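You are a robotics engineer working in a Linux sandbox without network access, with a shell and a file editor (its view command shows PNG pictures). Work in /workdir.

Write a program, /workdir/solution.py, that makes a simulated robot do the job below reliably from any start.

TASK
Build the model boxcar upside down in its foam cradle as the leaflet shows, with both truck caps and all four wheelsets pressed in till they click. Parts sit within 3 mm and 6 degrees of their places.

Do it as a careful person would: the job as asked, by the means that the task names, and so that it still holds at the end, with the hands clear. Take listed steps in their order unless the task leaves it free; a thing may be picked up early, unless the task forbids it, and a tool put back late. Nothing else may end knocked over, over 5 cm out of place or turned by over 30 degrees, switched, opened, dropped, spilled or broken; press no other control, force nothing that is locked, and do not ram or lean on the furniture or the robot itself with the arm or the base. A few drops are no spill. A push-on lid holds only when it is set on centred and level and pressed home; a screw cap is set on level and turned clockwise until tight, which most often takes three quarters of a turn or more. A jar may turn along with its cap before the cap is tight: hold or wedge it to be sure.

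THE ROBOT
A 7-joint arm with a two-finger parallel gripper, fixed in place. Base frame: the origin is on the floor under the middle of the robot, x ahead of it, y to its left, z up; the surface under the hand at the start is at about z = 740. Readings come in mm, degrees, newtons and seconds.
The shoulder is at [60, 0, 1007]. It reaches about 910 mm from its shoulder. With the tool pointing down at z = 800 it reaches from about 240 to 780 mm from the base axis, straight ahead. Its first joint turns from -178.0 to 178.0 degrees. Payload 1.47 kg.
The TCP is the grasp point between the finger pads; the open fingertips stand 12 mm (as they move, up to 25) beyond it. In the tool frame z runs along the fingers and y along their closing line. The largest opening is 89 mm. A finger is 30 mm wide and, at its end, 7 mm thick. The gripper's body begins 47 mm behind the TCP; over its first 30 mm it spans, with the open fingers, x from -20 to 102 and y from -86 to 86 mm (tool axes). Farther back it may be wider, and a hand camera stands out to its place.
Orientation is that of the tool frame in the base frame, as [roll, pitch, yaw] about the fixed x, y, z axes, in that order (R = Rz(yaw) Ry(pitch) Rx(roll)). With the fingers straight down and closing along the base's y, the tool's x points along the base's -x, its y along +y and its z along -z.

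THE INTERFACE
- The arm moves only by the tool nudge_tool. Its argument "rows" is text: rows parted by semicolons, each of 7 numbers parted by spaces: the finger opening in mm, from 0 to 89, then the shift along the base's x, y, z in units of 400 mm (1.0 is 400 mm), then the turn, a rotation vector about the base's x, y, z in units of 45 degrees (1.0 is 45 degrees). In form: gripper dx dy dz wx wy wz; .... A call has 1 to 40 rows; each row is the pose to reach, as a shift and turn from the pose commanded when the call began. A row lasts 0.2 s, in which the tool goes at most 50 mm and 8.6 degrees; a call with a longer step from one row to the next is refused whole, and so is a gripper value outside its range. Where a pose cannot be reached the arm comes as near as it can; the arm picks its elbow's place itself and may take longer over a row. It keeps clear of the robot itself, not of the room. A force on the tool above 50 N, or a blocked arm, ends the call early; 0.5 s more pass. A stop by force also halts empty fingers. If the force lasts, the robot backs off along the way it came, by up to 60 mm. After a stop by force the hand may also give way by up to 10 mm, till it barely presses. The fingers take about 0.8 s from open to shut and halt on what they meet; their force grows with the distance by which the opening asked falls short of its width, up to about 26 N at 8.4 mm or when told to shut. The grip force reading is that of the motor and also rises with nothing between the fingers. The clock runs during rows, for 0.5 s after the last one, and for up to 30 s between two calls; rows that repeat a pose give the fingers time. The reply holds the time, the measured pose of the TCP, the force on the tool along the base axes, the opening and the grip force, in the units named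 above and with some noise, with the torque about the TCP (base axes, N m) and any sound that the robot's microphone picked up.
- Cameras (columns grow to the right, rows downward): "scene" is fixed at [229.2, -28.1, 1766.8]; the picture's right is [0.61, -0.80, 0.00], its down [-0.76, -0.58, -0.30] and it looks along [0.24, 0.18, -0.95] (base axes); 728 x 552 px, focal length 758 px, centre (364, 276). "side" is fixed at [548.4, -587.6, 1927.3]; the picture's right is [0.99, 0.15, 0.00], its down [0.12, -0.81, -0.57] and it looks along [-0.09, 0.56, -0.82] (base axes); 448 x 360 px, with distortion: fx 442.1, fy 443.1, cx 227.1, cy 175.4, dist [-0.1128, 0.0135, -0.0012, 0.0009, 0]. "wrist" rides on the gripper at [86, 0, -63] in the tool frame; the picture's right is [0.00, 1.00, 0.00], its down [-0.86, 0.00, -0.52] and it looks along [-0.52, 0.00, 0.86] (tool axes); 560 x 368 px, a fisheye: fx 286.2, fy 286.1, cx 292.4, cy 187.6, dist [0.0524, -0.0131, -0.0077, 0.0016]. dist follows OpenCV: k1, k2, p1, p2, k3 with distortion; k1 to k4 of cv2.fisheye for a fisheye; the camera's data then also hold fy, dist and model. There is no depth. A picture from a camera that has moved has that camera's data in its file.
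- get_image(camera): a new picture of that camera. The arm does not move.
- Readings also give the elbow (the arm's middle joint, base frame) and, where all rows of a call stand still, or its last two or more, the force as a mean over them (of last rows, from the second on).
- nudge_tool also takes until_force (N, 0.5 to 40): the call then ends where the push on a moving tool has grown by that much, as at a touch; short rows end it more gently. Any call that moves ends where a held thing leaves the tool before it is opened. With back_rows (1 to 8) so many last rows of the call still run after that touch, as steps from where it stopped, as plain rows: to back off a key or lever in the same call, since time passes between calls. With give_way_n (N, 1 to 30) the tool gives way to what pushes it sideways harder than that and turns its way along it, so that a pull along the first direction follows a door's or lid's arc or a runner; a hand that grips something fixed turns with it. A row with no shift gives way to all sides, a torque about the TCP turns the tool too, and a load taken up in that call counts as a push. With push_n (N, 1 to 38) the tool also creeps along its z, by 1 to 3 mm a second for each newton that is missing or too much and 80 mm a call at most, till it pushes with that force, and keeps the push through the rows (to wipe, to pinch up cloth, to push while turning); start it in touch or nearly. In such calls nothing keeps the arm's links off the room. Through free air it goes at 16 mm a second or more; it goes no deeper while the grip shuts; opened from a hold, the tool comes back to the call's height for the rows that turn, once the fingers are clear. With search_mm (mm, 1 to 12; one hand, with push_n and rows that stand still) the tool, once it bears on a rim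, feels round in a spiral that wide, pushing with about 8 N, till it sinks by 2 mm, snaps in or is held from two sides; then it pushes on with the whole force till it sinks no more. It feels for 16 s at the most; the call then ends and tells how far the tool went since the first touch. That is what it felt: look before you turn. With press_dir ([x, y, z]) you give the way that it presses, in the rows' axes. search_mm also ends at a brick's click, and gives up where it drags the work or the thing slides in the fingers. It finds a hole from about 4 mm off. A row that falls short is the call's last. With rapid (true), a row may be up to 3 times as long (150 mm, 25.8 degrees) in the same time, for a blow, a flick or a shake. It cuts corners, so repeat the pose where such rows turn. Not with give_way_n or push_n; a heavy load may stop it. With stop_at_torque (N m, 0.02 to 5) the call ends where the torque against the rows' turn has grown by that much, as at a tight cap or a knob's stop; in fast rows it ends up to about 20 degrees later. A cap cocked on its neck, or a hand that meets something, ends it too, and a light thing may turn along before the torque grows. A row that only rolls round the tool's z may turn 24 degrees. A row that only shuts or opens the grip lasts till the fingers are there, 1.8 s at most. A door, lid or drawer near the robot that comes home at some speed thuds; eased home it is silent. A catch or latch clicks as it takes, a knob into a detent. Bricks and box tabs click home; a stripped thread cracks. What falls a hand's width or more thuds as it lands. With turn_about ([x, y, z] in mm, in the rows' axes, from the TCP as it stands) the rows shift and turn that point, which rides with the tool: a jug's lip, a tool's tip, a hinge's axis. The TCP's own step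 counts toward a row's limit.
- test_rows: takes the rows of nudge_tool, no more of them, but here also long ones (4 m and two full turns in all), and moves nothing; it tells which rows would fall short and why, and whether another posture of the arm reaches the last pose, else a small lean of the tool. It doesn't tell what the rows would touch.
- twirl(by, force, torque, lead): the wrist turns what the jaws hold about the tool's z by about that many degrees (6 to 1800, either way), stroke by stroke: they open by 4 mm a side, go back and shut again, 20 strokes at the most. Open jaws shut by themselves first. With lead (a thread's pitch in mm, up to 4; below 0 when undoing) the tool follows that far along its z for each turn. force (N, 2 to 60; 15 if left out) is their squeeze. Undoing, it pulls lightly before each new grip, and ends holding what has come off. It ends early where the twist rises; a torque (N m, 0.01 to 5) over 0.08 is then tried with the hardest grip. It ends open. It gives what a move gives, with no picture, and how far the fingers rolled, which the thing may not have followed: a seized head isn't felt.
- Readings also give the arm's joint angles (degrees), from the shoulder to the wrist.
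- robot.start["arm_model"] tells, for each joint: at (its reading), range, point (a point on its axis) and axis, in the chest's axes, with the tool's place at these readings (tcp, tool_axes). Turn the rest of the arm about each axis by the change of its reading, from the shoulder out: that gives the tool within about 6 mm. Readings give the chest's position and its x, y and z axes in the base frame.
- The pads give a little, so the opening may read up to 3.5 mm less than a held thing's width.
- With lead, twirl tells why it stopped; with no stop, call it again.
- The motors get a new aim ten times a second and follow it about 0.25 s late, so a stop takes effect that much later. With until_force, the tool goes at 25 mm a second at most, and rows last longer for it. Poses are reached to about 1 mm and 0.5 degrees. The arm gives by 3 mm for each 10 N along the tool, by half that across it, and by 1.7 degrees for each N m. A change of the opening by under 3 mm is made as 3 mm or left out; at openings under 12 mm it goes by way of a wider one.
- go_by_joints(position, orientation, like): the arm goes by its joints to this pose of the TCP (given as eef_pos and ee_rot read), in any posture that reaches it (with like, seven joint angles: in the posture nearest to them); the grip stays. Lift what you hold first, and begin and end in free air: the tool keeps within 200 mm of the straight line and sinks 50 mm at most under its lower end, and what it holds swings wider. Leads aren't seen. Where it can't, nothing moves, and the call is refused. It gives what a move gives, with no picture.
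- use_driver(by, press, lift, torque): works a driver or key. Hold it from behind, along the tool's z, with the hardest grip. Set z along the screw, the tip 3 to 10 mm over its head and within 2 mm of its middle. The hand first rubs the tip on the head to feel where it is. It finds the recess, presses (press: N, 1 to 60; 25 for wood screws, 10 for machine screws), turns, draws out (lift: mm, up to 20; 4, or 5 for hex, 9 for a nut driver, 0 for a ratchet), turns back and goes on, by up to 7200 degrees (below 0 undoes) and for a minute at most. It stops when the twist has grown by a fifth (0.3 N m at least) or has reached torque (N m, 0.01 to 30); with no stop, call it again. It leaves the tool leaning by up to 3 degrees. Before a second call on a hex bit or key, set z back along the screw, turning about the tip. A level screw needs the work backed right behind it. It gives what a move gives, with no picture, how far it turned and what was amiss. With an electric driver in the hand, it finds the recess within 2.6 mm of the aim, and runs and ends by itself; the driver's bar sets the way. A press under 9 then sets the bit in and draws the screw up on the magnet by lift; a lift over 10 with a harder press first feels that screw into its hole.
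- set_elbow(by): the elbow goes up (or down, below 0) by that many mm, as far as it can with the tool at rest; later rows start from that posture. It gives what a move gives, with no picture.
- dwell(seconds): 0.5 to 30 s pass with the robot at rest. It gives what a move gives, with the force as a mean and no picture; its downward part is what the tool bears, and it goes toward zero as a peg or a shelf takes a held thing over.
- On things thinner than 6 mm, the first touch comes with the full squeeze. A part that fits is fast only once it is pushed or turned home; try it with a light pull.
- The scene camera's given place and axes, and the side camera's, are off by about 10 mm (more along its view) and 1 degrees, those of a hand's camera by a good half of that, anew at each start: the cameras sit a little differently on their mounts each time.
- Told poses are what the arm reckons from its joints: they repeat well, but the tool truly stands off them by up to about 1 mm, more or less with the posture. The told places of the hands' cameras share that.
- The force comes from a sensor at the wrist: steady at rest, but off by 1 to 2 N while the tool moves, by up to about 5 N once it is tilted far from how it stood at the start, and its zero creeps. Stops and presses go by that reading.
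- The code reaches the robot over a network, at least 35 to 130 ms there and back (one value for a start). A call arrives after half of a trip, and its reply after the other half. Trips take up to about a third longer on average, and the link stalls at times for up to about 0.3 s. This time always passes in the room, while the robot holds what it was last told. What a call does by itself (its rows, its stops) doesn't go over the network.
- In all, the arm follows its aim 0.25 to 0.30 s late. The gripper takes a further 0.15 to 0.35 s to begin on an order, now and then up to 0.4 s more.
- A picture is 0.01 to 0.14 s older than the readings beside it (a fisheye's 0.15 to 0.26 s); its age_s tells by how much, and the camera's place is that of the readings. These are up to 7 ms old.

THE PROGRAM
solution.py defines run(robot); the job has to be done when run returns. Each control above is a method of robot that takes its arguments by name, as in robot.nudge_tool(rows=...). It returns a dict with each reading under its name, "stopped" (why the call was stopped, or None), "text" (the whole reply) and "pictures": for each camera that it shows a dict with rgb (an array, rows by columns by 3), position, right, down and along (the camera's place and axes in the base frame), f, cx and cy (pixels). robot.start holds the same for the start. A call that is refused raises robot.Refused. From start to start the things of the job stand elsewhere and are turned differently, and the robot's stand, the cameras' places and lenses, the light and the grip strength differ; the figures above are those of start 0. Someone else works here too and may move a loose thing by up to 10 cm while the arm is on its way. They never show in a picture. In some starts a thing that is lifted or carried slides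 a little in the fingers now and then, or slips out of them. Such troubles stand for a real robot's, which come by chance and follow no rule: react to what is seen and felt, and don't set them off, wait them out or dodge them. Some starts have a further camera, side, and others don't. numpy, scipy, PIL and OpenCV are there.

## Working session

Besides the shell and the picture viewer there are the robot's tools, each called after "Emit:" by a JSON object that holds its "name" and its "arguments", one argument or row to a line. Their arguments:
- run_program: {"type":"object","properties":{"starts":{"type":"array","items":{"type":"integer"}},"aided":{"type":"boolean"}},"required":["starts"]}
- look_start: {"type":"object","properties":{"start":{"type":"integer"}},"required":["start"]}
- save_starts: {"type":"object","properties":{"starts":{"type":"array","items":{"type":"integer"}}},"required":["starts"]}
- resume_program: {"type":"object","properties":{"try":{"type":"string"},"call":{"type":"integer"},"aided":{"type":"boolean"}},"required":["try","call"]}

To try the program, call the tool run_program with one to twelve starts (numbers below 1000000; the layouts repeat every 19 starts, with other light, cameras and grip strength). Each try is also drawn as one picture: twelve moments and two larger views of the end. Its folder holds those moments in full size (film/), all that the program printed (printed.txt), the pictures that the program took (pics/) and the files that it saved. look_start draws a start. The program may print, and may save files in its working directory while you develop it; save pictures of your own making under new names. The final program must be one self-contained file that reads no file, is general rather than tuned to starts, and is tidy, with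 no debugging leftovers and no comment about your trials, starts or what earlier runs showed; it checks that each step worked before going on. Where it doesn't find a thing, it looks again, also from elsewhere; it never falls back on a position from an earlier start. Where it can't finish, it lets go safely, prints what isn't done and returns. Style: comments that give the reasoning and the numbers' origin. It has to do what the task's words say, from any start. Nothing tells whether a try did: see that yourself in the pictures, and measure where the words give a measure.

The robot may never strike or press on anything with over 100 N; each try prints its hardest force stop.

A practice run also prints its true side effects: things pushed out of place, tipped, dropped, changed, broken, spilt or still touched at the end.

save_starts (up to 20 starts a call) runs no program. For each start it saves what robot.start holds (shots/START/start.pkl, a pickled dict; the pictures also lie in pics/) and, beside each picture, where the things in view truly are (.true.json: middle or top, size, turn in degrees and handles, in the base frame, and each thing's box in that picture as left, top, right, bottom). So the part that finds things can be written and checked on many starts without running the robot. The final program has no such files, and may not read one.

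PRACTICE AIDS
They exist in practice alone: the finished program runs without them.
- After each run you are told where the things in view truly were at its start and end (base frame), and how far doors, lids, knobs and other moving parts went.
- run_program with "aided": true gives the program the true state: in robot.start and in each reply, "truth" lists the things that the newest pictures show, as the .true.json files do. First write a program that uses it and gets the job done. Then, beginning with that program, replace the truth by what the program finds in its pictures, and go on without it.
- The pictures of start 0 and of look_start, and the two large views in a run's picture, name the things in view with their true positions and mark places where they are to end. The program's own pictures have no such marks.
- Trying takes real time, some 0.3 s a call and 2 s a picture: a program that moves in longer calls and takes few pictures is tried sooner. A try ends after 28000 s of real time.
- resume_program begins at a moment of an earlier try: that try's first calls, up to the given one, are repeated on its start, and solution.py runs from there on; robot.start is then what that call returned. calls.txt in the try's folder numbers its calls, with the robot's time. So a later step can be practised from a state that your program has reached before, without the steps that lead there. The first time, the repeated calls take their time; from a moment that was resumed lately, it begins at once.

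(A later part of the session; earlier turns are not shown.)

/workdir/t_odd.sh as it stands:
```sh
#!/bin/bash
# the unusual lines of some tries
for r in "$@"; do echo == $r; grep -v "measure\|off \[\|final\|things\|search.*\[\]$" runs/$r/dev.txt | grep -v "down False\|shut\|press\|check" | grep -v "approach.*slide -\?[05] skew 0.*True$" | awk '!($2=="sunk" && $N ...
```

View /workdir/runs/042_start407/film.png

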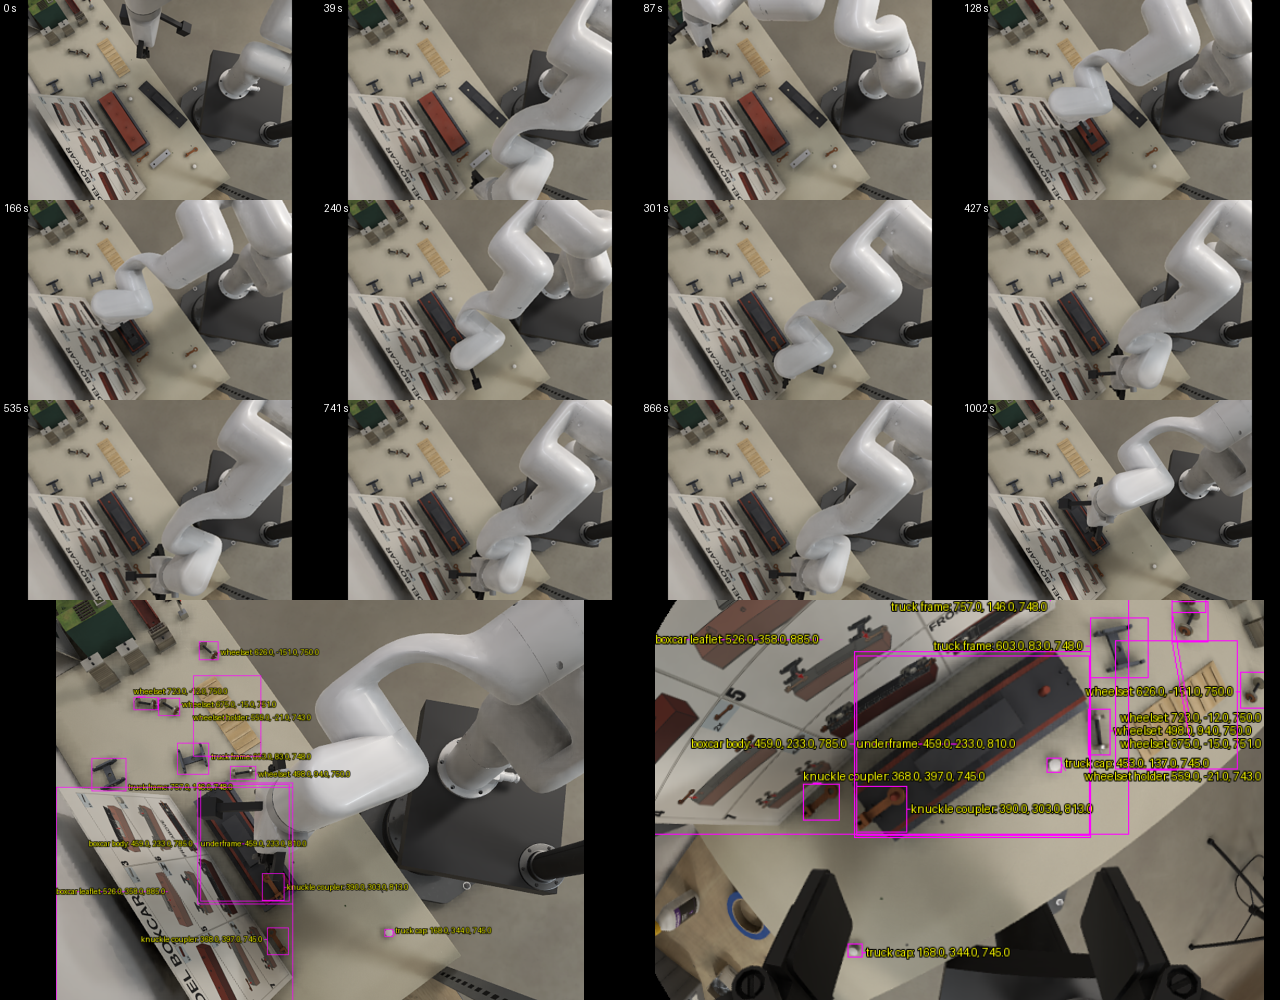

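```bash
cd /workdir; cp solution.py v/final_042.py; ./mk.sh y0 z_log; cat src/k_build.py | sed -n 300,540p
```

```text
2558 solution.py
                seat.fill(bench)
                seat.settle(thing.T, bench)
                self.arm.heard.clear()
            elif picker.take(thing, grasps):
                seat.refused, jostled = False, True
                self.put_in(seat)
                if seat.thing and not self.check(seat) and seat.kind not in SHORTFALL:
                    self.give_up(seat)
            # A part that has to click is felt for even where the picture leaves it in doubt.
            if seat.thing and (seat.kind not in SHORTFALL or any(self.click_home(seat) for _ in range(2))):
                return
            if seat.thing:
                seat.refused = True
                self.give_up(seat)
        raise Trouble(f"the {seat} would not go home")

    def give_up(self, seat):
        """The part is not home after all. It has to be found and taken again."""
        dbg('give up', seat)
        self.picker.lose(seat.thing, seat.thing.middle())
        thing, seat.thing = seat.thing, None
        self.picker.missing = not examine(self.pilot, seat.kind, thing.middle(), thing.T)

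    def unfinished(self):
        return [str(seat) for seat in self.seats if not seat.thing or (seat.kind in SHORTFALL and not seat.clicked)]

    # ---- measuring

    def fit_scene(self, view, side, extra, without=None):
        """Fits the model so far and any further sightings to a picture, each thing hiding the others.

        Tells whether the truck at this end was seen clearly.
        """
        bench, holding = self.bench, any(sighting.held for sighting in extra)
        view.slack = Guess(np.eye(4), [0.7, 0.7, 0.15, 0.05, 0.05, 0.15])
        body = Sighting(view, BODY, Guess(bench.body, [1e-3] * 6))
        parts = {seat: Sighting(view, seat.kind.shape, Guess(seat.thing.T, [0.3, 0.3, 0.05, 0.05, 0.05, 0.3]))
                 for seat in self.seats if seat.thing and seat.kind is not WEIGHT and seat is not without}
        everything = [body, *parts.values(), *extra]
        for sighting in everything:
            sighting.screens = [other for other in everything if other is not sighting]
        firm = [body] + [parts[seat] for seat in parts if seat.kind in (UNDERFRAME, COUPLER)]
        register(firm)
        # A truck swivels freely on its post, and takes its wheelsets along.
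        trucks = [seat for seat in parts if seat.kind is TRUCK and seat.side == side]
        for truck in trucks:
            T = flat(*truck.pose(bench)[:3, 3], yaw_of(truck.thing.T))
            parts[truck].guess = Guess(T, [0.1, 0.1, 0.05, 0.05, 0.05, 3])
            parts[truck].swivel(20 if holding else 90)
            for seat in parts:
                if seat.truck is truck:
                    parts[seat].guess = Guess(parts[truck].guess.T @ seat.local, [0.5, 0.5, 0.5, 1, 0.05, 2])
        others = [sighting for sighting in everything if sighting not in firm]
        if others:
            fit(others, [sighting.guess for sighting in others], (4, 3))
        fit(everything, [view.slack] + [sighting.guess for sighting in everything], (2, 1.5, 1.5))
        for truck in trucks:
            if parts[truck].agreement() > (0.62 if holding else 0.5):
                self.swivelled(truck, parts[truck].guess.T)
        NOTE.setdefault('fits', []).append((len(self.arm.robot.log), view.slack.T, [(s.guess.T, t.kind.name) for t, s in parts.items()], extra[0].guess.T if extra else None, extra and [k.name for k in KINDS if k.shape is extra[0].shape][0], extra and extra[0].held))
        self.dev = 'slack %s body %.2f truck %s' % (untwist(view.slack.T)[[0, 1, 2, 5]], body.agreement(), [(round(wrap(yaw_of(t.thing.T) - yaw_of(bench.body), 180), 1), round(parts[t].agreement(), 2)) for t in trucks])
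        return any(parts[truck].agreement() > 0.6 for truck in trucks)

    def measure(self, seat, otherwise):
        """Fits the held part and the model in one picture: the tool's pose as the model sees it."""
        view = self.arm.look()
        held = fit_in_hand(view, seat.kind, self.picker.grasp.in_hand, otherwise)
        self.fit_scene(view, seat.side, [held])
        dbg('measure', self.dev, 'hand', untwist(inv(self.picker.grasp.in_hand) @ held.guess.T), round(held.agreement(), 2))
        self.pilot.in_hand = held.guess.T
        return view.tool @ view.slack.T

    # ---- putting a part in

    def tool_at(self, seat):
        """The tool's pose that has the held part in its seat, with the camera beyond the body's end."""
        T, in_hand = seat.pose(self.bench), self.pilot.in_hand
        heading = yaw_of(self.bench.body) + 90 - 90 * seat.side
        if seat.kind is CAP:
            return flat(*T[:3, 3], heading - yaw_of(inv(in_hand))) @ inv(in_hand)
        tools = [T @ flat(yaw=yaw) @ inv(in_hand) for yaw in range(0, 360, seat.kind.period)]
        return min(tools, key=lambda tool: abs(wrap(yaw_of(tool) - heading)))

    def line_up(self, seat, otherwise):
        """Brings the part to 3 mm over where it may first touch. Returns the way from there into the seat."""
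        arm, lags = self.arm, []
        for attempt in range(4):
            arm.follow([arm.aim] * 2)
            if not self.picker.holds():
                return None
            seen = self.measure(seat, otherwise)
            if seat.truck and abs(seat.truck.swivel(self.bench)) > 15:
                return None  # the truck has to be turned back first
            # In the arm's own reckoning; it settles a few tenths of a millimetre off its aim.
            home = arm.tool @ inv(seen) @ self.tool_at(seat)
            lags.append(untwist(inv(arm.aim) @ arm.tool))
            goal = shifted(home, (seat.lead + 3) * UP) @ twist(-np.mean(lags, axis=0))
            off = untwist(inv(arm.tool) @ home)
            dbg('off', off)
            reach = max(seat.kind.high[0], 20)
            if attempt and np.hypot(off[0], abs(off[1]) + reach * np.radians(abs(off[5]))) < 0.6:
                break
            # Steps of under half a millimetre are not followed, so each correction comes from above.
            arm.follow(stride(arm.aim, shifted(goal, 3 * UP), 30) + [shifted(goal, k * UP) for k in (3, 1.5, 0)])
        return home

    def put_in(self, seat):
        """Carries the held part to its seat and lowers it in. One that won't go in is put back on the table."""
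        arm, pilot, picker = self.arm, self.pilot, self.picker
        arm.heard.clear()
        # It comes in high, as the part may have slid down in the jaws by all of the grip's depth.
        arrived = pilot.travel(shifted(self.tool_at(seat), (seat.lead + 15) * UP))
        for attempt in range(4 if arrived else 0):
            home = self.line_up(seat, attempt % 2 == 1)
            if home is None:
                break
            # A coupler that lands on the post would soon swing in the jaws. A cap is let go just short of
            # its catch: one that meets it with a jolt latches there, too high, and leaves the truck loose.
            force, beyond = {COUPLER: (TOUCH, 3), CAP: (TOUCH, -2.2)}.get(seat.kind, (4, 3))
            arm.feel(((home - arm.tool)[2, 3] - beyond) * UP, force, 0.7 if seat.kind is CAP else 1.0)
            short = (arm.tool - home)[2, 3] - SHORTFALL.get(seat.kind, 0)
            dbg('sunk', seat, round(short, 2))
            # Once it is well on the post, a part finds the rest of its way by itself.
            allowed = max(2.2, seat.lead / 2 - 1)
            # Feeling round for the hole would push a cap off the post's side, and swing the others in the jaws.
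            if short > allowed and attempt and seat.kind in (WEIGHT, UNDERFRAME, TRUCK) and picker.holds():
                arm.push(8, search_mm=2.5)
                short = (arm.tool - home)[2, 3] - SHORTFALL.get(seat.kind, 0)
                dbg('search', round(short, 2))
                arm.aim = arm.tool
            if not picker.holds():
                return
            if short < allowed:
                self.bench.forget(pilot.held)
                pilot.held = None
                seat.fill(self.bench)
                arm.jaws(picker.grasp.width + 8)
                arm.rise(25, 6)
                return
            arm.go(shifted(arm.aim, ((home - arm.tool)[2, 3] + seat.lead + 6) * UP), 4)
        if picker.holds():
            picker.doubt(pilot.held)
            picker.set_down()

    def over(self, T, side, height):
        """The upright tool over this place of the model, with the camera beyond that end."""
        heading = yaw_of(self.bench.body) + 90 - 90 * side
        return pose(T[:3, 3] + height * UP, downward(heading + wrap(yaw_of(T) - heading, 180)))

    def check(self, seat):
        """Looks whether the part that has just been let go lies in its seat."""
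        T, kind = seat.pose(self.bench), seat.kind
        where = self.over(T @ flat(40), -seat.side, 65) if kind is COUPLER else self.over(T, seat.side, 65)
        if not self.pilot.travel(where, 70):
            return False
        part = Sighting(self.arm.look(), kind.shape, Guess(T, [0.5, 0.5, 1.5, 1, 0.1 if kind is WHEELSET else 1, 3]))
        if kind is TRUCK:
            part.swivel(90)
        self.fit_scene(part.view, seat.side, [part], without=seat)
        dbg('check', seat, self.dev, untwist(inv(seat.pose(self.bench)) @ part.guess.T), round(part.agreement(), 2))
        seen = part.agreement() > 0.5 and seat.takes(part.guess.T, self.bench)
        seat.settle(part.guess.T if seen else seat.pose(self.bench), self.bench)
        return seen

    # ---- pressing

    def click_home(self, seat):
        """Presses with the shut fingers, which are rigid, harder step by step and no more than to the click."""
        arm, T = self.arm, seat.pose(self.bench)
        if seat.kind is CAP:
            T, top = flat(*T[:3, 3], yaw_of(self.bench.body)), CAP.high[2]
        else:
            # The 30 mm fingertips lie across the axle, moved out from the cap by 7 mm to clear it.
            T, top = T @ flat(7 * np.sign(seat.local[0, 3])), 2.25
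        home = self.over(T, seat.side, top + tip_length(0))
        # The fingers meet a cap slowly and lightly, lest a jolt latch it too high.
        step, lightest = (0.5, 5) if seat.kind is CAP else (1, 8)
        if not (self.pilot.travel(shifted(home, 14 * UP), 0) and arm.feel(-18 * UP, TOUCH, step)):
            return False
        short = (arm.tool - home)[2, 3]
        # A cap clicks at 8 to 11 N and a wheelset at 14 to 16 N. One that stands as low as it does when
        # it is home (0.3 and -2.1 mm, by touch) has clicked unheard, and is only made sure of.
        seat.clicked = abs(short - (0.3 if seat.kind is CAP else -2.1)) < 0.6
        for force in np.arange(lightest, 18 if seat.clicked else 28, 1.5) if abs(short) < 3.5 else ():
            arm.push(force)
            if {"snap", "click"} & set(arm.heard):
                seat.clicked = True
                break
        dbg('press', seat, round(short, 1), force if abs(short) < 3.5 else None, arm.heard, round((arm.tool - home)[2, 3], 1))
        arm.ease_off(32)
        if "pop" in arm.heard and seat.truck:
            # From about 20 N on an axle, the truck levers its cap off.
            cap = next(other for other in self.seats if other.kind is CAP and other.side == seat.side)
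            cap.clicked = False
            arm.heard.clear()
            if not self.click_home(cap):
                raise Trouble(f"the {cap} came off")
        return seat.clicked

    def square(self, seat, tolerance):
        """Makes sure that a truck is in line with the body, if need be with the jaws on its side frames."""
        arm, bench, felt = self.arm, self.bench, False
        for _ in range(4):
            if not self.pilot.travel(self.over(seat.pose(bench), seat.side, 65), 70):
                break
            seen = self.fit_scene(arm.look(), seat.side, [])
            dbg('final', self.dev)
            if abs(seat.swivel(bench)) < tolerance and (seen or felt):
                return
            # The pads do the last 12 degrees as they close, and the wrist the rest.
            goal = self.over(seat.pose(bench), seat.side, 7 + tip_length(48))
            turn = seat.swivel(bench) - np.clip(seat.swivel(bench), -12, 12)
            start = pose(goal[:3, 3], spin("z", turn) @ goal[:3, :3])
            if self.pilot.travel(shifted(start, 22 * UP)):
                arm.feel(-22 * UP, TOUCH, 2)
                if (arm.tool - goal)[2, 3] < 4:
                    arm.jaws(44)
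                    arm.go(pose(arm.aim[:3, 3], goal[:3, :3]), rest=2)
                    dbg('square', turn, arm.width)
                    felt = arm.width < 49  # the truck is 48 mm wide when it lies flat between the pads
                    if felt:
                        self.swivelled(seat, seat.pose(bench))
                    arm.jaws(70)
                arm.rise(30, 8)
        if abs(seat.swivel(bench)) > 5:
            raise Trouble(f"the {seat} stands askew")

    def swivelled(self, truck, T):
        """Notes how a truck stands. It takes its wheelsets along."""
        truck.settle(T, self.bench)
        for seat in self.seats:
            if seat.truck is truck and seat.thing:
                seat.thing.T = seat.pose(self.bench)
```

Emit:
{"name": "run_program", "arguments": {
  "starts": [407,411]
}}

```text
start 407: the program ran to its end; ended at 1057 s after 555 calls; force stops 0; side effects: none; picture: runs/043_start407/film.png
truly, at the start (base frame, mm): steel weight middle [297.0, 341.0, 744.0], turned -129.0 degrees; underframe middle [326.0, 132.0, 746.0], turned -34.0 degrees; knuckle coupler middle [186.0, 295.0, 745.0], turned 41.0 degrees; truck frame middle [603.0, 83.0, 748.0], turned -61.0 degrees; knuckle coupler middle [361.0, 346.0, 745.0], turned -132.0 degrees; truck frame middle [757.0, 146.0, 748.0], turned -142.0 degrees; truck cap middle [453.0, 137.0, 745.0], turned 109.0 degrees; wheelset middle [626.0, -151.0, 750.0], turned 58.0 degrees; wheelset middle [498.0, 94.0, 750.0], turned -70.0 degrees; truck cap middle [168.0, 344.0, 745.0], turned -175.0 degrees; wheelset middle [723.0, -12.0, 750.0], turned -89.0 degrees; wheelset middle [675.0, -15.0, 751.0], turned 68.0 degrees; boxcar body middle [460.0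, 233.0, 785.0], turned -45.0 degrees; wheelset holder middle [559.0, -21.0, 743.0], turned -45.0 degrees; boxcar leaflet middle [526.0, 358.0, 885.0], turned -44.0 degrees
truly, at the end (base frame, mm): steel weight middle [460.0, 233.0, 808.0], turned -45.0 degrees; underframe middle [460.0, 234.0, 810.0], turned -45.0 degrees; knuckle coupler middle [390.0, 303.0, 813.0], turned 136.0 degrees; truck frame middle [403.0, 290.0, 819.0], turned 135.0 degrees; knuckle coupler middle [530.0, 164.0, 813.0], turned -45.0 degrees; truck frame middle [517.0, 177.0, 819.0], turned -46.0 degrees; truck cap middle [517.0, 177.0, 823.0], turned -174.0 degrees; wheelset middle [416.0, 277.0, 822.0], turned 135.0 degrees; wheelset middle [390.0, 303.0, 822.0], turned 135.0 degrees; truck cap middle [403.0, 290.0, 822.0], turned 156.0 degrees; wheelset middle [529.0, 164.0, 822.0], turned -46.0 degrees; wheelset middle [504.0, 190.0, 822.0], turned -46.0 degrees; boxcar leaflet middle [526.0, 358.0, 885.0], turned -44.0 degrees; boxcar body middle [460.0, 234.0, 785.0], turned -45.0 degrees; wheelset holder middle [559.0, -21.0, 743.0], turned -45.0 degrees
LOST coupler 167
The boxcar is built.
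cpu 175 calls 555 pics 92

start 411: the program ran to its end; ended at 1085 s after 627 calls; force stops 0; side effects: none; picture: runs/043_start411/film.png
truly, at the start (base frame, mm): steel weight middle [417.0, 11.0, 744.0], turned -123.0 degrees; underframe middle [353.0, -168.0, 746.0], turned -92.0 degrees; knuckle coupler middle [312.0, -2.0, 745.0], turned -37.0 degrees; truck frame middle [457.0, -396.0, 748.0], turned 81.0 degrees; knuckle coupler middle [259.0, -61.0, 745.0], turned -90.0 degrees; truck frame middle [438.0, -497.0, 748.0], turned 27.0 degrees; truck cap middle [540.0, 67.0, 745.0], turned -95.0 degrees; wheelset middle [339.0, -339.0, 750.0], turned 92.0 degrees; wheelset middle [560.0, -524.0, 750.0], turned -45.0 degrees; truck cap middle [345.0, 146.0, 745.0], turned 165.0 degrees; wheelset middle [281.0, -212.0, 750.0], turned -74.0 degrees; wheelset middle [286.0, -594.0, 750.0], turned 102.0 degrees; hinge middle [545.0, 336.0, 1101.0], turned -82.0 degrees; coach bolt middle [355.0, 414.0, 1109.0], turned -63.0 degrees
truly, at the end (base frame, mm): steel weight middle [439.0, -210.0, 808.0], turned -90.0 degrees; underframe middle [440.0, -210.0, 810.0], turned -90.0 degrees; knuckle coupler middle [439.0, -112.0, 813.0], turned 90.0 degrees; truck frame middle [440.0, -290.0, 819.0], turned 91.0 degrees; knuckle coupler middle [441.0, -309.0, 813.0], turned -90.0 degrees; truck frame middle [439.0, -130.0, 819.0], turned 90.0 degrees; truck cap middle [440.0, -290.0, 822.0], turned 83.0 degrees; wheelset middle [439.0, -148.0, 822.0], turned -90.0 degrees; wheelset middle [439.0, -112.0, 822.0], turned 90.0 degrees; truck cap middle [439.0, -130.0, 822.0], turned 167.0 degrees; wheelset middle [440.0, -308.0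, 822.0], turned -89.0 degrees; wheelset middle [440.0, -272.0, 822.0], turned 91.0 degrees; boxcar leaflet middle [582.0, -210.0, 885.0], turned -90.0 degrees; boxcar body middle [440.0, -210.0, 785.0], turned -90.0 degrees; wheelset holder middle [330.0, -460.0, 743.0], turned -90.0 degrees
The boxcar is built.
cpu 173 calls 627 pics 112
```

```bash
cd /workdir; sed -n 150,260p runs/042_start407/calls.txt | cut -c1-170; ls runs/042_start407/pics | grep png | tr '\n' ' '
```

```text
150 297.9 s nudge_tool
151 298.0 s get_image
152 301.1 s test_rows
153 304.5 s nudge_tool
154 304.6 s get_image
155 304.9 s test_rows
156 310.1 s nudge_tool
157 310.2 s get_image
158 310.4 s test_rows
159 313.1 s nudge_tool
160 313.2 s get_image
161 317.9 s test_rows
162 319.6 s nudge_tool
163 323.7 s nudge_tool
164 324.9 s nudge_tool
165 326.2 s nudge_tool
166 330.4 s nudge_tool
167 332.3 s nudge_tool
168 334.0 s nudge_tool
169 334.2 s test_rows
170 340.1 s nudge_tool
171 340.9 s nudge_tool
172 341.0 s test_rows
173 343.9 s nudge_tool
174 346.1 s nudge_tool
175 346.2 s get_image
176 350.7 s test_rows
177 353.7 s nudge_tool
178 353.9 s get_image
179 354.1 s test_rows
180 360.1 s nudge_tool
181 360.3 s get_image
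182 360.4 s test_rows
183 363.1 s nudge_tool
184 363.2 s get_image
185 368.3 s test_rows
186 371.4 s nudge_tool
187 372.6 s nudge_tool
188 372.8 s get_image
189 378.9 s test_rows
190 381.2 s nudge_tool
191 388.2 s nudge_tool
192 391.6 s nudge_tool
193 392.7 s nudge_tool
194 396.6 s nudge_tool
195 398.2 s nudge_tool
196 398.4 s test_rows
197 405.2 s nudge_tool
198 407.5 s nudge_tool
199 407.6 s get_image
200 411.3 s test_rows
201 413.4 s nudge_tool
202 413.5 s get_image
203 413.6 s test_rows
204 416.1 s nudge_tool
205 416.2 s get_image
206 416.4 s test_rows
207 419.1 s nudge_tool
208 419.2 s get_image
209 424.5 s test_rows
210 425.9 s nudge_tool
211 427.2 s nudge_tool
212 427.3 s get_image
213 433.8 s test_rows
214 436.2 s nudge_tool
215 439.5 s nudge_tool
216 442.7 s nudge_tool
217 443.7 s nudge_tool
218 445.6 s nudge_tool
219 447.2 s nudge_tool
220 447.6 s test_rows
221 455.4 s nudge_tool
222 456.5 s nudge_tool
223 458.1 s nudge_tool
224 458.2 s get_image
225 461.3 s set_elbow
226 461.5 s test_rows
227 464.3 s nudge_tool
228 466.6 s nudge_tool
229 466.7 s get_image
230 471.8 s test_rows
231 477.6 s nudge_tool
232 477.8 s get_image
233 477.9 s test_rows
234 480.4 s nudge_tool
235 480.6 s get_image
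236 480.7 s test_rows
237 483.4 s nudge_tool
238 483.5 s get_image
239 488.6 s test_rows
240 490.1 s nudge_tool
241 491.4 s nudge_tool
242 491.5 s get_image
243 497.9 s test_rows
244 499.6 s nudge_tool
245 499.7 s get_image
246 505.1 s test_rows
247 508.4 s nudge_tool
248 508.5 s get_image
249 508.7 s test_rows
250 511.1 s nudge_tool
251 511.3 s get_image
252 511.4 s test_rows
253 514.1 s nudge_tool
254 514.2 s get_image
255 519.2 s test_rows
256 520.6 s nudge_tool
257 521.9 s nudge_tool
258 522.0 s get_image
259 528.5 s test_rows
260 530.1 s nudge_tool
000_scene.png 000_side.png 000_wrist.png 006_wrist.png 011_wrist.png 016_wrist.png 028_wrist.png 031_wrist.png 036_wrist.png 040_wrist.png 045_wrist.png 049_wrist.png 055_wrist.png 067_wrist.png 070_wrist.png 074_wrist.png 082_wrist.png 087_wrist.png 098_wrist.png 101_wrist.png 104_wrist.png 112_wrist.png 117_wrist.png 129_wrist.png 132_wrist.png 140_wrist.png 145_wrist.png 158_wrist.png 161_wrist.png 165_wrist.png 169_wrist.png 172_wrist.png 176_wrist.png 180_wrist.png 184_wrist.png 187_wrist.png 190_wrist.png 207_wrist.png 210_wrist.png 214_wrist.png 217_wrist.png 221_wrist.png 234_wrist.png 237_wrist.png 240_wrist.png 243_wrist.png 248_wrist.png 261_wrist.png 266_wrist.png 269_wrist.png 273_wrist.png 276_wrist.png 280_wrist.png 283_wrist.png 287_wrist.png 290_wrist.png 293_wrist.png 297_wrist.png 300_wrist.png 304_wrist.png 307_wrist.png 310_wrist.png 314_wrist.png 317_wrist.png 321_wrist.png 324_wrist.png 327_wrist.png 331_wrist.png 334_wrist.png 338_wrist.png 341_wrist.png 344_wrist.png 348_wrist.png 351_wrist.png 355_wrist.png 358_wrist.png 361_wrist.png 365_wrist.png 368_wrist.png 371_wrist.png 375_wrist.png 378_wrist.png 382_wrist.png 385_wrist.png 388_wrist.png 391_wrist.png 395_wrist.png 399_wrist.png 402_wrist.png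 405_wrist.png 408_wrist.png 411_wrist.png 416_wrist.png 419_wrist.png 422_wrist.png 425_wrist.png 428_wrist.png 432_wrist.png 436_wrist.png 439_wrist.png 442_wrist.png 445_wrist.png 449_wrist.png 452_wrist.png 455_wrist.png 459_wrist.png 462_wrist.png 466_wrist.png 469_wrist.png 472_wrist.png 475_wrist.png 478_wrist.png 483_wrist.png 486_wrist.png 489_wrist.png 492_wrist.png 495_wrist.png 499_wrist.png 502_wrist.png 506_wrist.png 509_wrist.png 512_wrist.png 516_wrist.png 519_wrist.png 522_wrist.png 525_wrist.png 528_wrist.png 533_wrist.png 536_wrist.png 539_wrist.png 542_wrist.png 545_wrist.png 549_wrist.png 552_wrist.png 
```

```bash
cd /workdir; N=50 ./t_odd.sh 043_start407 043_start411; cat src/i_grasp.py
```

```text
== 043_start407
107 sunk coupler at the left end 15.1
130 drag coupler [-75. 0. 0.] None [-75.32 -0.02 -0.6 ]
135 approach coupler w12 turn 180 tilt 0 slide 0 skew 0 agree 0.16 False
145 search coupler [-15.11 45.04] [0.49]
149 approach coupler w12 turn 180 tilt 0 slide 0 skew 0 agree 0.4 False
159 examine coupler [-200. -24. 5.] -> [-198. -24. 7.] askew 90 [0.66, 0.0] 0.91
162 approach coupler pinch w55 tilt 18 incline -3 cost 34 rel 14
167 LOST coupler [-194.71 -23.15 53.26]
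171 search coupler [-195.42 -24.48] [0.9]
180 examine coupler [-190. -12. 5.] -> [-190. -12. 6.] flat 0 [0.76, 0.75] 0.94
186 down True -2.86
192 set down [-180. 1. 22.58] lean 0 -> 0 True 0.2 54.2
262 set down [257.35 105.48 33.33] lean 12 -> 0 True 0.6 4.0
480 square 0.0 48.0
533 square 0.0 48.0
546 square 0.0 48.0
== 043_start411
72 approach underframe w30 turn 180 tilt 24 slide 5 skew -30 agree 0.85 True
80 set down [-267.65 -32.48 33.12] lean 24 -> 0 True 4.7 31.2
89 search underframe [-300.73 -29.94] [0.72]
108 sunk underframe 19.7
118 sunk underframe 18.69
119 search -0.41
142 sunk coupler at the left end 15.7
149 sunk coupler at the left end 15.38
156 sunk coupler at the left end 15.9
163 sunk coupler at the left end 15.42
167 set down [-196.06 -26.39 25.92] lean 0 -> 0 True -0.1 12.0
179 examine coupler [-180. 1. 5.] -> [-180. 3. 6.] flat 0 [0.48, 0.46] 0.67
195 sunk coupler at the left end 14.64
224 examine coupler [-149. -178. 5.] -> [-151. -179. 6.] flat 0 [0.49, 0.46] 0.7
236 set down [ 24.47 -89.06 28.19] lean 12 -> 0 True 1.0 12.0
291 sunk truck frame at the left end 10.15
426 sunk wheelset at the left end 2.67
433 sunk wheelset at the left end 3.31
468 square 0.0 48.0
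605 square 0.0 48.0
618 square 0.0 48.0
# ---------------------------------------------------------------- choosing a grasp

HOVER = 45.0  # the last picture of a part is taken from this far back along the fingers


class Grasp:
    """A way to take a part that stands upright: the tool's pose in the part's frame, with the jaws shut on it.

    The tilt, about the closing line, gains reach and keeps the wrist from walls. The slide runs
    along the pads. With a skew, the pads meet the part at an angle. A part is fitted only from a
    square and upright grasp; the others serve to bring it to where there is room for that.
    """

    def __init__(self, kind, grip, turn, tilt, slide, skew):
        self.kind, self.grip, self.width, self.skew = kind, grip, grip.width, skew
        self.dev = (grip.width, turn, tilt, slide, skew)
        axes, tip_to_tcp = downward(turn + skew) @ spin("y", tilt), flat(z=-tip_length(grip.width))
        first = grip is kind.grips[0]
        self.rolls = first and kind is WHEELSET  # a tilt about the axle leaves the hold as it is
        self.fits = first and not skew and abs(slide) < 10 and (self.rolls or not tilt)
        if self.rolls:
            # With both tilt and skew, the near pin (25 mm out) comes to meet a finger, and the far wheel draws back.
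            slant = abs(np.sin(np.radians(tilt)) * np.sin(np.radians(skew)))
            in_tips = flat(slide, 0, -grip.point[2] - 25 * slant) @ tip_to_tcp
            self.in_part = pose(turn=axes) @ in_tips
            self.in_hand = inv(pose(turn=downward(turn)) @ in_tips)
            self.depth = grip.top - grip.point[2] - (25 + 17) * slant
        else:
            # The lower corner of a tilted fingertip, 15 mm from its middle, has to stay off the floor.
            t = np.radians(tilt)
            height = max(grip.point[2], grip.floor + 15 * abs(np.sin(t)))
            self.in_part = flat(*grip.point[:2], height, turn + skew) @ flat(slide, yaw=-turn - skew)
            self.in_part = self.in_part @ pose(turn=axes) @ tip_to_tcp
            self.in_hand = inv(self.in_part) @ flat(yaw=turn * (kind is CAP))  # x runs along the pads
            self.depth = grip.top - height + slide * np.tan(t) if abs(slide) < 15 * np.cos(t) - 1.5 else 0
        self.thin = self.depth < 4.5 and grip.floor < 1 and not self.rolls
        # The pads' edges meet skewed faces sooner.
        s = np.radians(abs(skew))
        self.span = (grip.width + 30 * np.sin(s)) / np.cos(s)
        self.cost = (abs(tilt) * (0.3 if self.rolls else 1) + slide**2 / 6 + 2 * abs(skew)
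                     + (0 if self.fits else 100 + 8 * max(0, 5 - self.depth)))

    def __str__(self): return 'w%g turn %d tilt %d slide %d skew %d' % self.dev

    def passes(self):
        """Whether the fingers get past the rest of the part."""
        fingers = placed(self.in_part, finger_blocks(self.span + 6))
        return self.rolls or not self.skew or clearance(fingers, blocks_of(self.kind.shape)) > 1

    def suits(self, _tool, _obstacles):
        return self.passes

    def tool(self, T):
        """The tool's pose for a part at T. Only a grip on both wheels follows a wheelset's lean."""
        if not self.rolls:
            T = flat(*apply(T, self.grip.point * [1, 1, 0]), yaw_of(T)) @ flat(*self.grip.point * [-1, -1, 0])
        return T @ self.in_part

    def releases(self):
        """Ways to set the part down at the origin: the tool's pose, and the part's once it is let go."""
        lying = flat(*-self.kind.middle[:2], -self.kind.low[2])
        yield lying @ self.in_part, lying


@functools.lru_cache(None)
def grasps_of(kind):
    tilts, skews = (0, 12, -12, 24, -24, 34, 43, 50), (0,) if kind is CAP else (0, 15, -15, 30, -30, 45, -45)
    ways = list(itertools.product(tilts, (0, 5, -5, 9, -9, 12, -12), skews))
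    options = [Grasp(kind, grip, turn, *how) for grip in kind.grips for turn in grip.turns
               for how in (ways[:1] if grip.exact else ways)]
    # Beyond 30 degrees of skew, only a thin wall is sure to swing in line with the pads.
    sound = [grasp for grasp in options if grasp.depth > 2.4 and (abs(grasp.skew) < 45 or grasp.width < 10)]
    return sorted(sound, key=lambda grasp: grasp.cost)


def extent(blocks, directions):
    """How far the blocks reach along each of the directions."""
    along = directions @ np.swapaxes(blocks, 1, 2)
    return (along[..., 0] + abs(along[..., 1:]).sum(-1)).max(0)


class Pinch:
    """A way to take a part that lies askew, so as to set it down more nearly upright. It serves as a grasp."""

    fits = thin = False
    # The hand may let go with any of these tilts and rolls.
    TILTS, ROLLS = np.meshgrid(np.arange(-63.0, 71, 7), np.arange(-42.0, 43, 7))
    AXES = downward(0) @ spin("xy", np.c_[ROLLS.ravel(), TILTS.ravel()])

    def __init__(self, kind, in_part, width, cost):
        self.kind, self.in_part, self.in_hand, self.width, self.span = kind, in_part, inv(in_part), width, width
        downs = -self.AXES[:, 2]
        self.rests = kind.rest(downs @ self.in_hand[:3, :3])
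        # The lowest point of the part, of the opened fingers or of the hand comes down to the table.
        self.heights = np.max([(downs @ apply(self.in_hand, kind.shape.corners).T).max(1),
                               extent(finger_blocks(round(width) + 12), downs) + 1,
                               extent(Posture.HAND, downs) + 8], axis=0)
        falls = self.heights - downs @ apply(self.in_hand, kind.hull[0])
        falls -= (self.rests @ (kind.shape.corners - kind.hull[0]).T).max(1)
        leans = np.degrees(np.arccos(np.clip((-self.rests @ kind.rolls[:, :3, 2].T).max(1), -1, 1)))
        # A way counts as its worst neighbours do, since the part's pose is known to some degrees only.
        near, far = (cv2.dilate(leans.reshape(self.TILTS.shape), np.ones((n, n))) for n in (3, 5))
        self.costs = (near + far / 2 + self.TILTS**2 / 90 + 0.6 * abs(self.ROLLS)).ravel() + 1.5 * falls
        self.cost = cost + self.costs.min()

    def __str__(self): return 'pinch w%.0f %s cost %.0f rel %.0f' % (self.width, self.dev, self.cost, self.costs.min())

    def suits(self, tool, obstacles):
        """Whether the jaws shut on nothing but the part."""
        return clearance(placed(tool, finger_blocks(round(self.width))), obstacles) > -0.5

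    def tool(self, T):
        return T @ self.in_part

    def releases(self):
        for k in np.argsort(self.costs)[[0, 1, 3, 7, 15, 31, 63, 127]]:
            tool = pose(self.heights[k] * UP, self.AXES[k])
            held = tool @ self.in_hand
            corners = apply(held, self.kind.shape.corners)
            fallen = tipping(held[:3, :3] @ self.rests[k], -UP, corners[corners[:, 2].argmin()]) @ held
            middle = apply(fallen, self.kind.middle) * [1, 1, 0]
            yield shifted(tool, -middle), self.kind.grounded(shifted(fallen, -middle), 0)


def bite(points, centre):
    """For a part's points as seen from the fingertips: (width, its middle, cost) of the hold, or None.

    The width has to be the same with the pads 1.5 mm off, and they have to bear on opposite patches.
    """
    inner, outer = (points[(abs(points[:, 0]) < 15 + slack) & (points[:, 2] < slack)] for slack in (-1.5, 1.5))
    if len(inner) < 8 or np.ptp(outer[:, 1]) > min(np.ptp(inner[:, 1]) + 0.5, 75) or outer[:, 2].min() < -55:
        return None
    across = inner[:, 1]
    patches = inner[across < across.min() + 0.3, ::2], inner[across > across.max() - 0.3, ::2]
    low, high = np.maximum(*(patch.min(0) for patch in patches)), np.minimum(*(patch.max(0) for patch in patches))
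    if (high - low).min() < -0.5 or norm(high - low) < 0.8:
        return None
    cost = 3 * max(0, 8 - norm(high - low)) + 4 * max(0, 5 + low[1]) + 0.3 * norm((low + high) / 2 - centre[::2])
    return np.ptp(across), (across.min() + across.max()) / 2, cost


def pinches(thing, level):
    """The pinches across each of a part's axes that is within 40 degrees of level, the best first."""
    kind, T, options = thing.kind, thing.T, []
    lines = T[:3, :3].T
    if kind in (CAP, WHEELSET):
        axis = lines[2 if kind is CAP else 1]
        turns = Rotation.from_rotvec(np.outer(range(0, 180, 30), axis), degrees=True)
        lines = [axis, *turns.apply(unit(cross(axis, UP + 1e-3)))]
    for line, way, tilt in itertools.product(lines, SIDES, (0, 18, -18, 33, -33, 48, 62)):
        if abs(line[2]) > np.sin(np.radians(40)):
            continue
        along = unit(line * line[2] - UP)
        axes = np.c_[cross(way * line, along), way * line, along] @ spin("y", tilt)
        points, centre = apply(T, kind.skin) @ axes, apply(T, kind.hull[0]) @ axes
        low, high = points.min(0), points.max(0)
        for x in np.arange(low[0] - 10, high[0] + 10, max(3, (high - low)[0] / 20)):
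            strip = points[abs(points[:, 0] - x) < 17]
            for z in strip[:, 2].min() + np.array([3.5, 5, 7, 10, 14, 20]):
                hold = bite(strip - (x, 0, z), centre - (x, 0, z))
                if hold:
                    width, y, cost = hold
                    tips = pose(axes @ (x, y, z), axes)
                    if tips[2, 3] - abs(axes[2, :2]) @ (15, width / 2 + 13) > level + 0.3:
                        cost += tilt**2 / 120 + 40 * abs(line[2])
                        options.append(Pinch(kind, inv(T) @ tips @ flat(z=-tip_length(width)), width, cost))
                        options[-1].dev = 'tilt %d incline %.0f' % (tilt, np.degrees(np.arcsin(line[2])))
    return sorted(options, key=lambda pinch: pinch.cost)


def room_for(tool, opening, obstacles):
    """The least gap around the hand on its way in and up, or -inf where the arm can't do that."""
    way = [tool @ flat(z=-back) for back in (0, HOVER / 2, HOVER)] + [shifted(tool, 30 * UP)]
    moving = []
    for posture in map(Posture, way):
        if opening > 89 or not posture.sound or abs(posture.wind) > 168:
            return -np.inf
        moving.append(posture.blocks(opening))
    return clearance(np.vstack(moving), obstacles)


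def ranked_grasps(thing, bench, wound=0.0, dearest=np.inf, without=()):
    """The few best grasps that have room, as (cost, grasp, opening). The last joint should be near wound."""
    obstacles, options = bench.blocks(without=[thing, *without]), []
    for grasp in pinches(thing, bench.level) if thing.askew else grasps_of(thing.kind):
        if grasp.cost > (options[3][0] if len(options) > 3 else dearest):
            break
        tool = grasp.tool(thing.T)
        for play in (12, 6):
            room = room_for(tool, grasp.span + play, obstacles)
            if room > 0.5 and grasp.suits(tool, obstacles):
                wind = Posture(tool).wind
                cost = (grasp.cost + 8 * max(0, 3.3 - room) + 12 - play
                        + 0.02 * abs(wind - wound) + 2 * max(0, abs(wind) - 145)
                        + 40 * bench.balked(tool))
                options = sorted(options + [(cost, grasp, grasp.span + play)], key=lambda option: option[0])
            if not -5 < room < 3:
                break
    return options[:4]


def drags(thing, bench):
    """Ways to pull a part to open ground with the shut fingertips on its top: (tool, shift), the best first."""
    kind, obstacles = thing.kind, bench.blocks(without=[thing])
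    beside, pulls = obstacles[1:], []  # all but the table
    snug = min(1.0, clearance(thing.blocks(), beside) - 0.5)
    for heading, length in itertools.product(range(0, 360, 15), (30, 50, 75)):
        shift = length * spin("z", heading)[:, 0]
        way = [Thing(kind, shifted(thing.T, t * shift)) for t in np.linspace(0.1, 1, 10)]
        gap = least((clearance(there.blocks(), beside, 70) for there in way), snug)
        if gap is not None and bench.over_table(way[-1].middle(), 25):
            reach = norm((way[-1].middle() - SHOULDER)[:2])
            pulls.append((clearance(way[-1].blocks(), beside, 70) - 0.3 * length - max(0, reach - 620), shift))
    tops = [middle + t * max(halves[:2], key=norm) + halves[2] for middle, *halves in blocks_of(kind.shape)
            for t in ((0,) if kind is WHEELSET else (0, -0.7, 0.7)) if (middle + halves[2])[2] > kind.high[2] - 0.1]
    if thing.askew:
        tops = [kind.skin[apply(thing.T, kind.skin)[:, 2].argmax()]]
    # The fingertips, 30 by 14 mm, bear with their middle, near one end, or leaning and with their lowest edge.
    for holds, rolls in ((((0, 0), (12, 14), (-12, -14)), (0,)),
                         (((0, 12), (0, -12), (24, 14), (-24, -14), (34, 14), (48, 14)), (0,)),
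                         (((0, 0), (12, 14), (-12, -14), (24, 14), (-24, -14), (40, 14)), (12, -12, 24, -24))):
        tools = (pose(apply(thing.T, top), downward(heading) @ spin("xy", (roll, tilt)))
                 @ flat(slide, -6 * np.sign(roll), -tip_length(0))
                 for roll, (tilt, slide), top, heading in itertools.product(rolls, holds, tops, range(0, 360, 20)))
        tools = [tool for tool in tools if pulls and not bench.balked(tool) and room_for(tool, 0, obstacles) > 2][:40]
        for _, shift in sorted(pulls, key=lambda pull: -pull[0]):
            for tool in tools:
                if least((room_for(shifted(tool, t * shift), 0, obstacles) for t in (1, 0.5)), 2):
                    yield tool, shift
                    break
```

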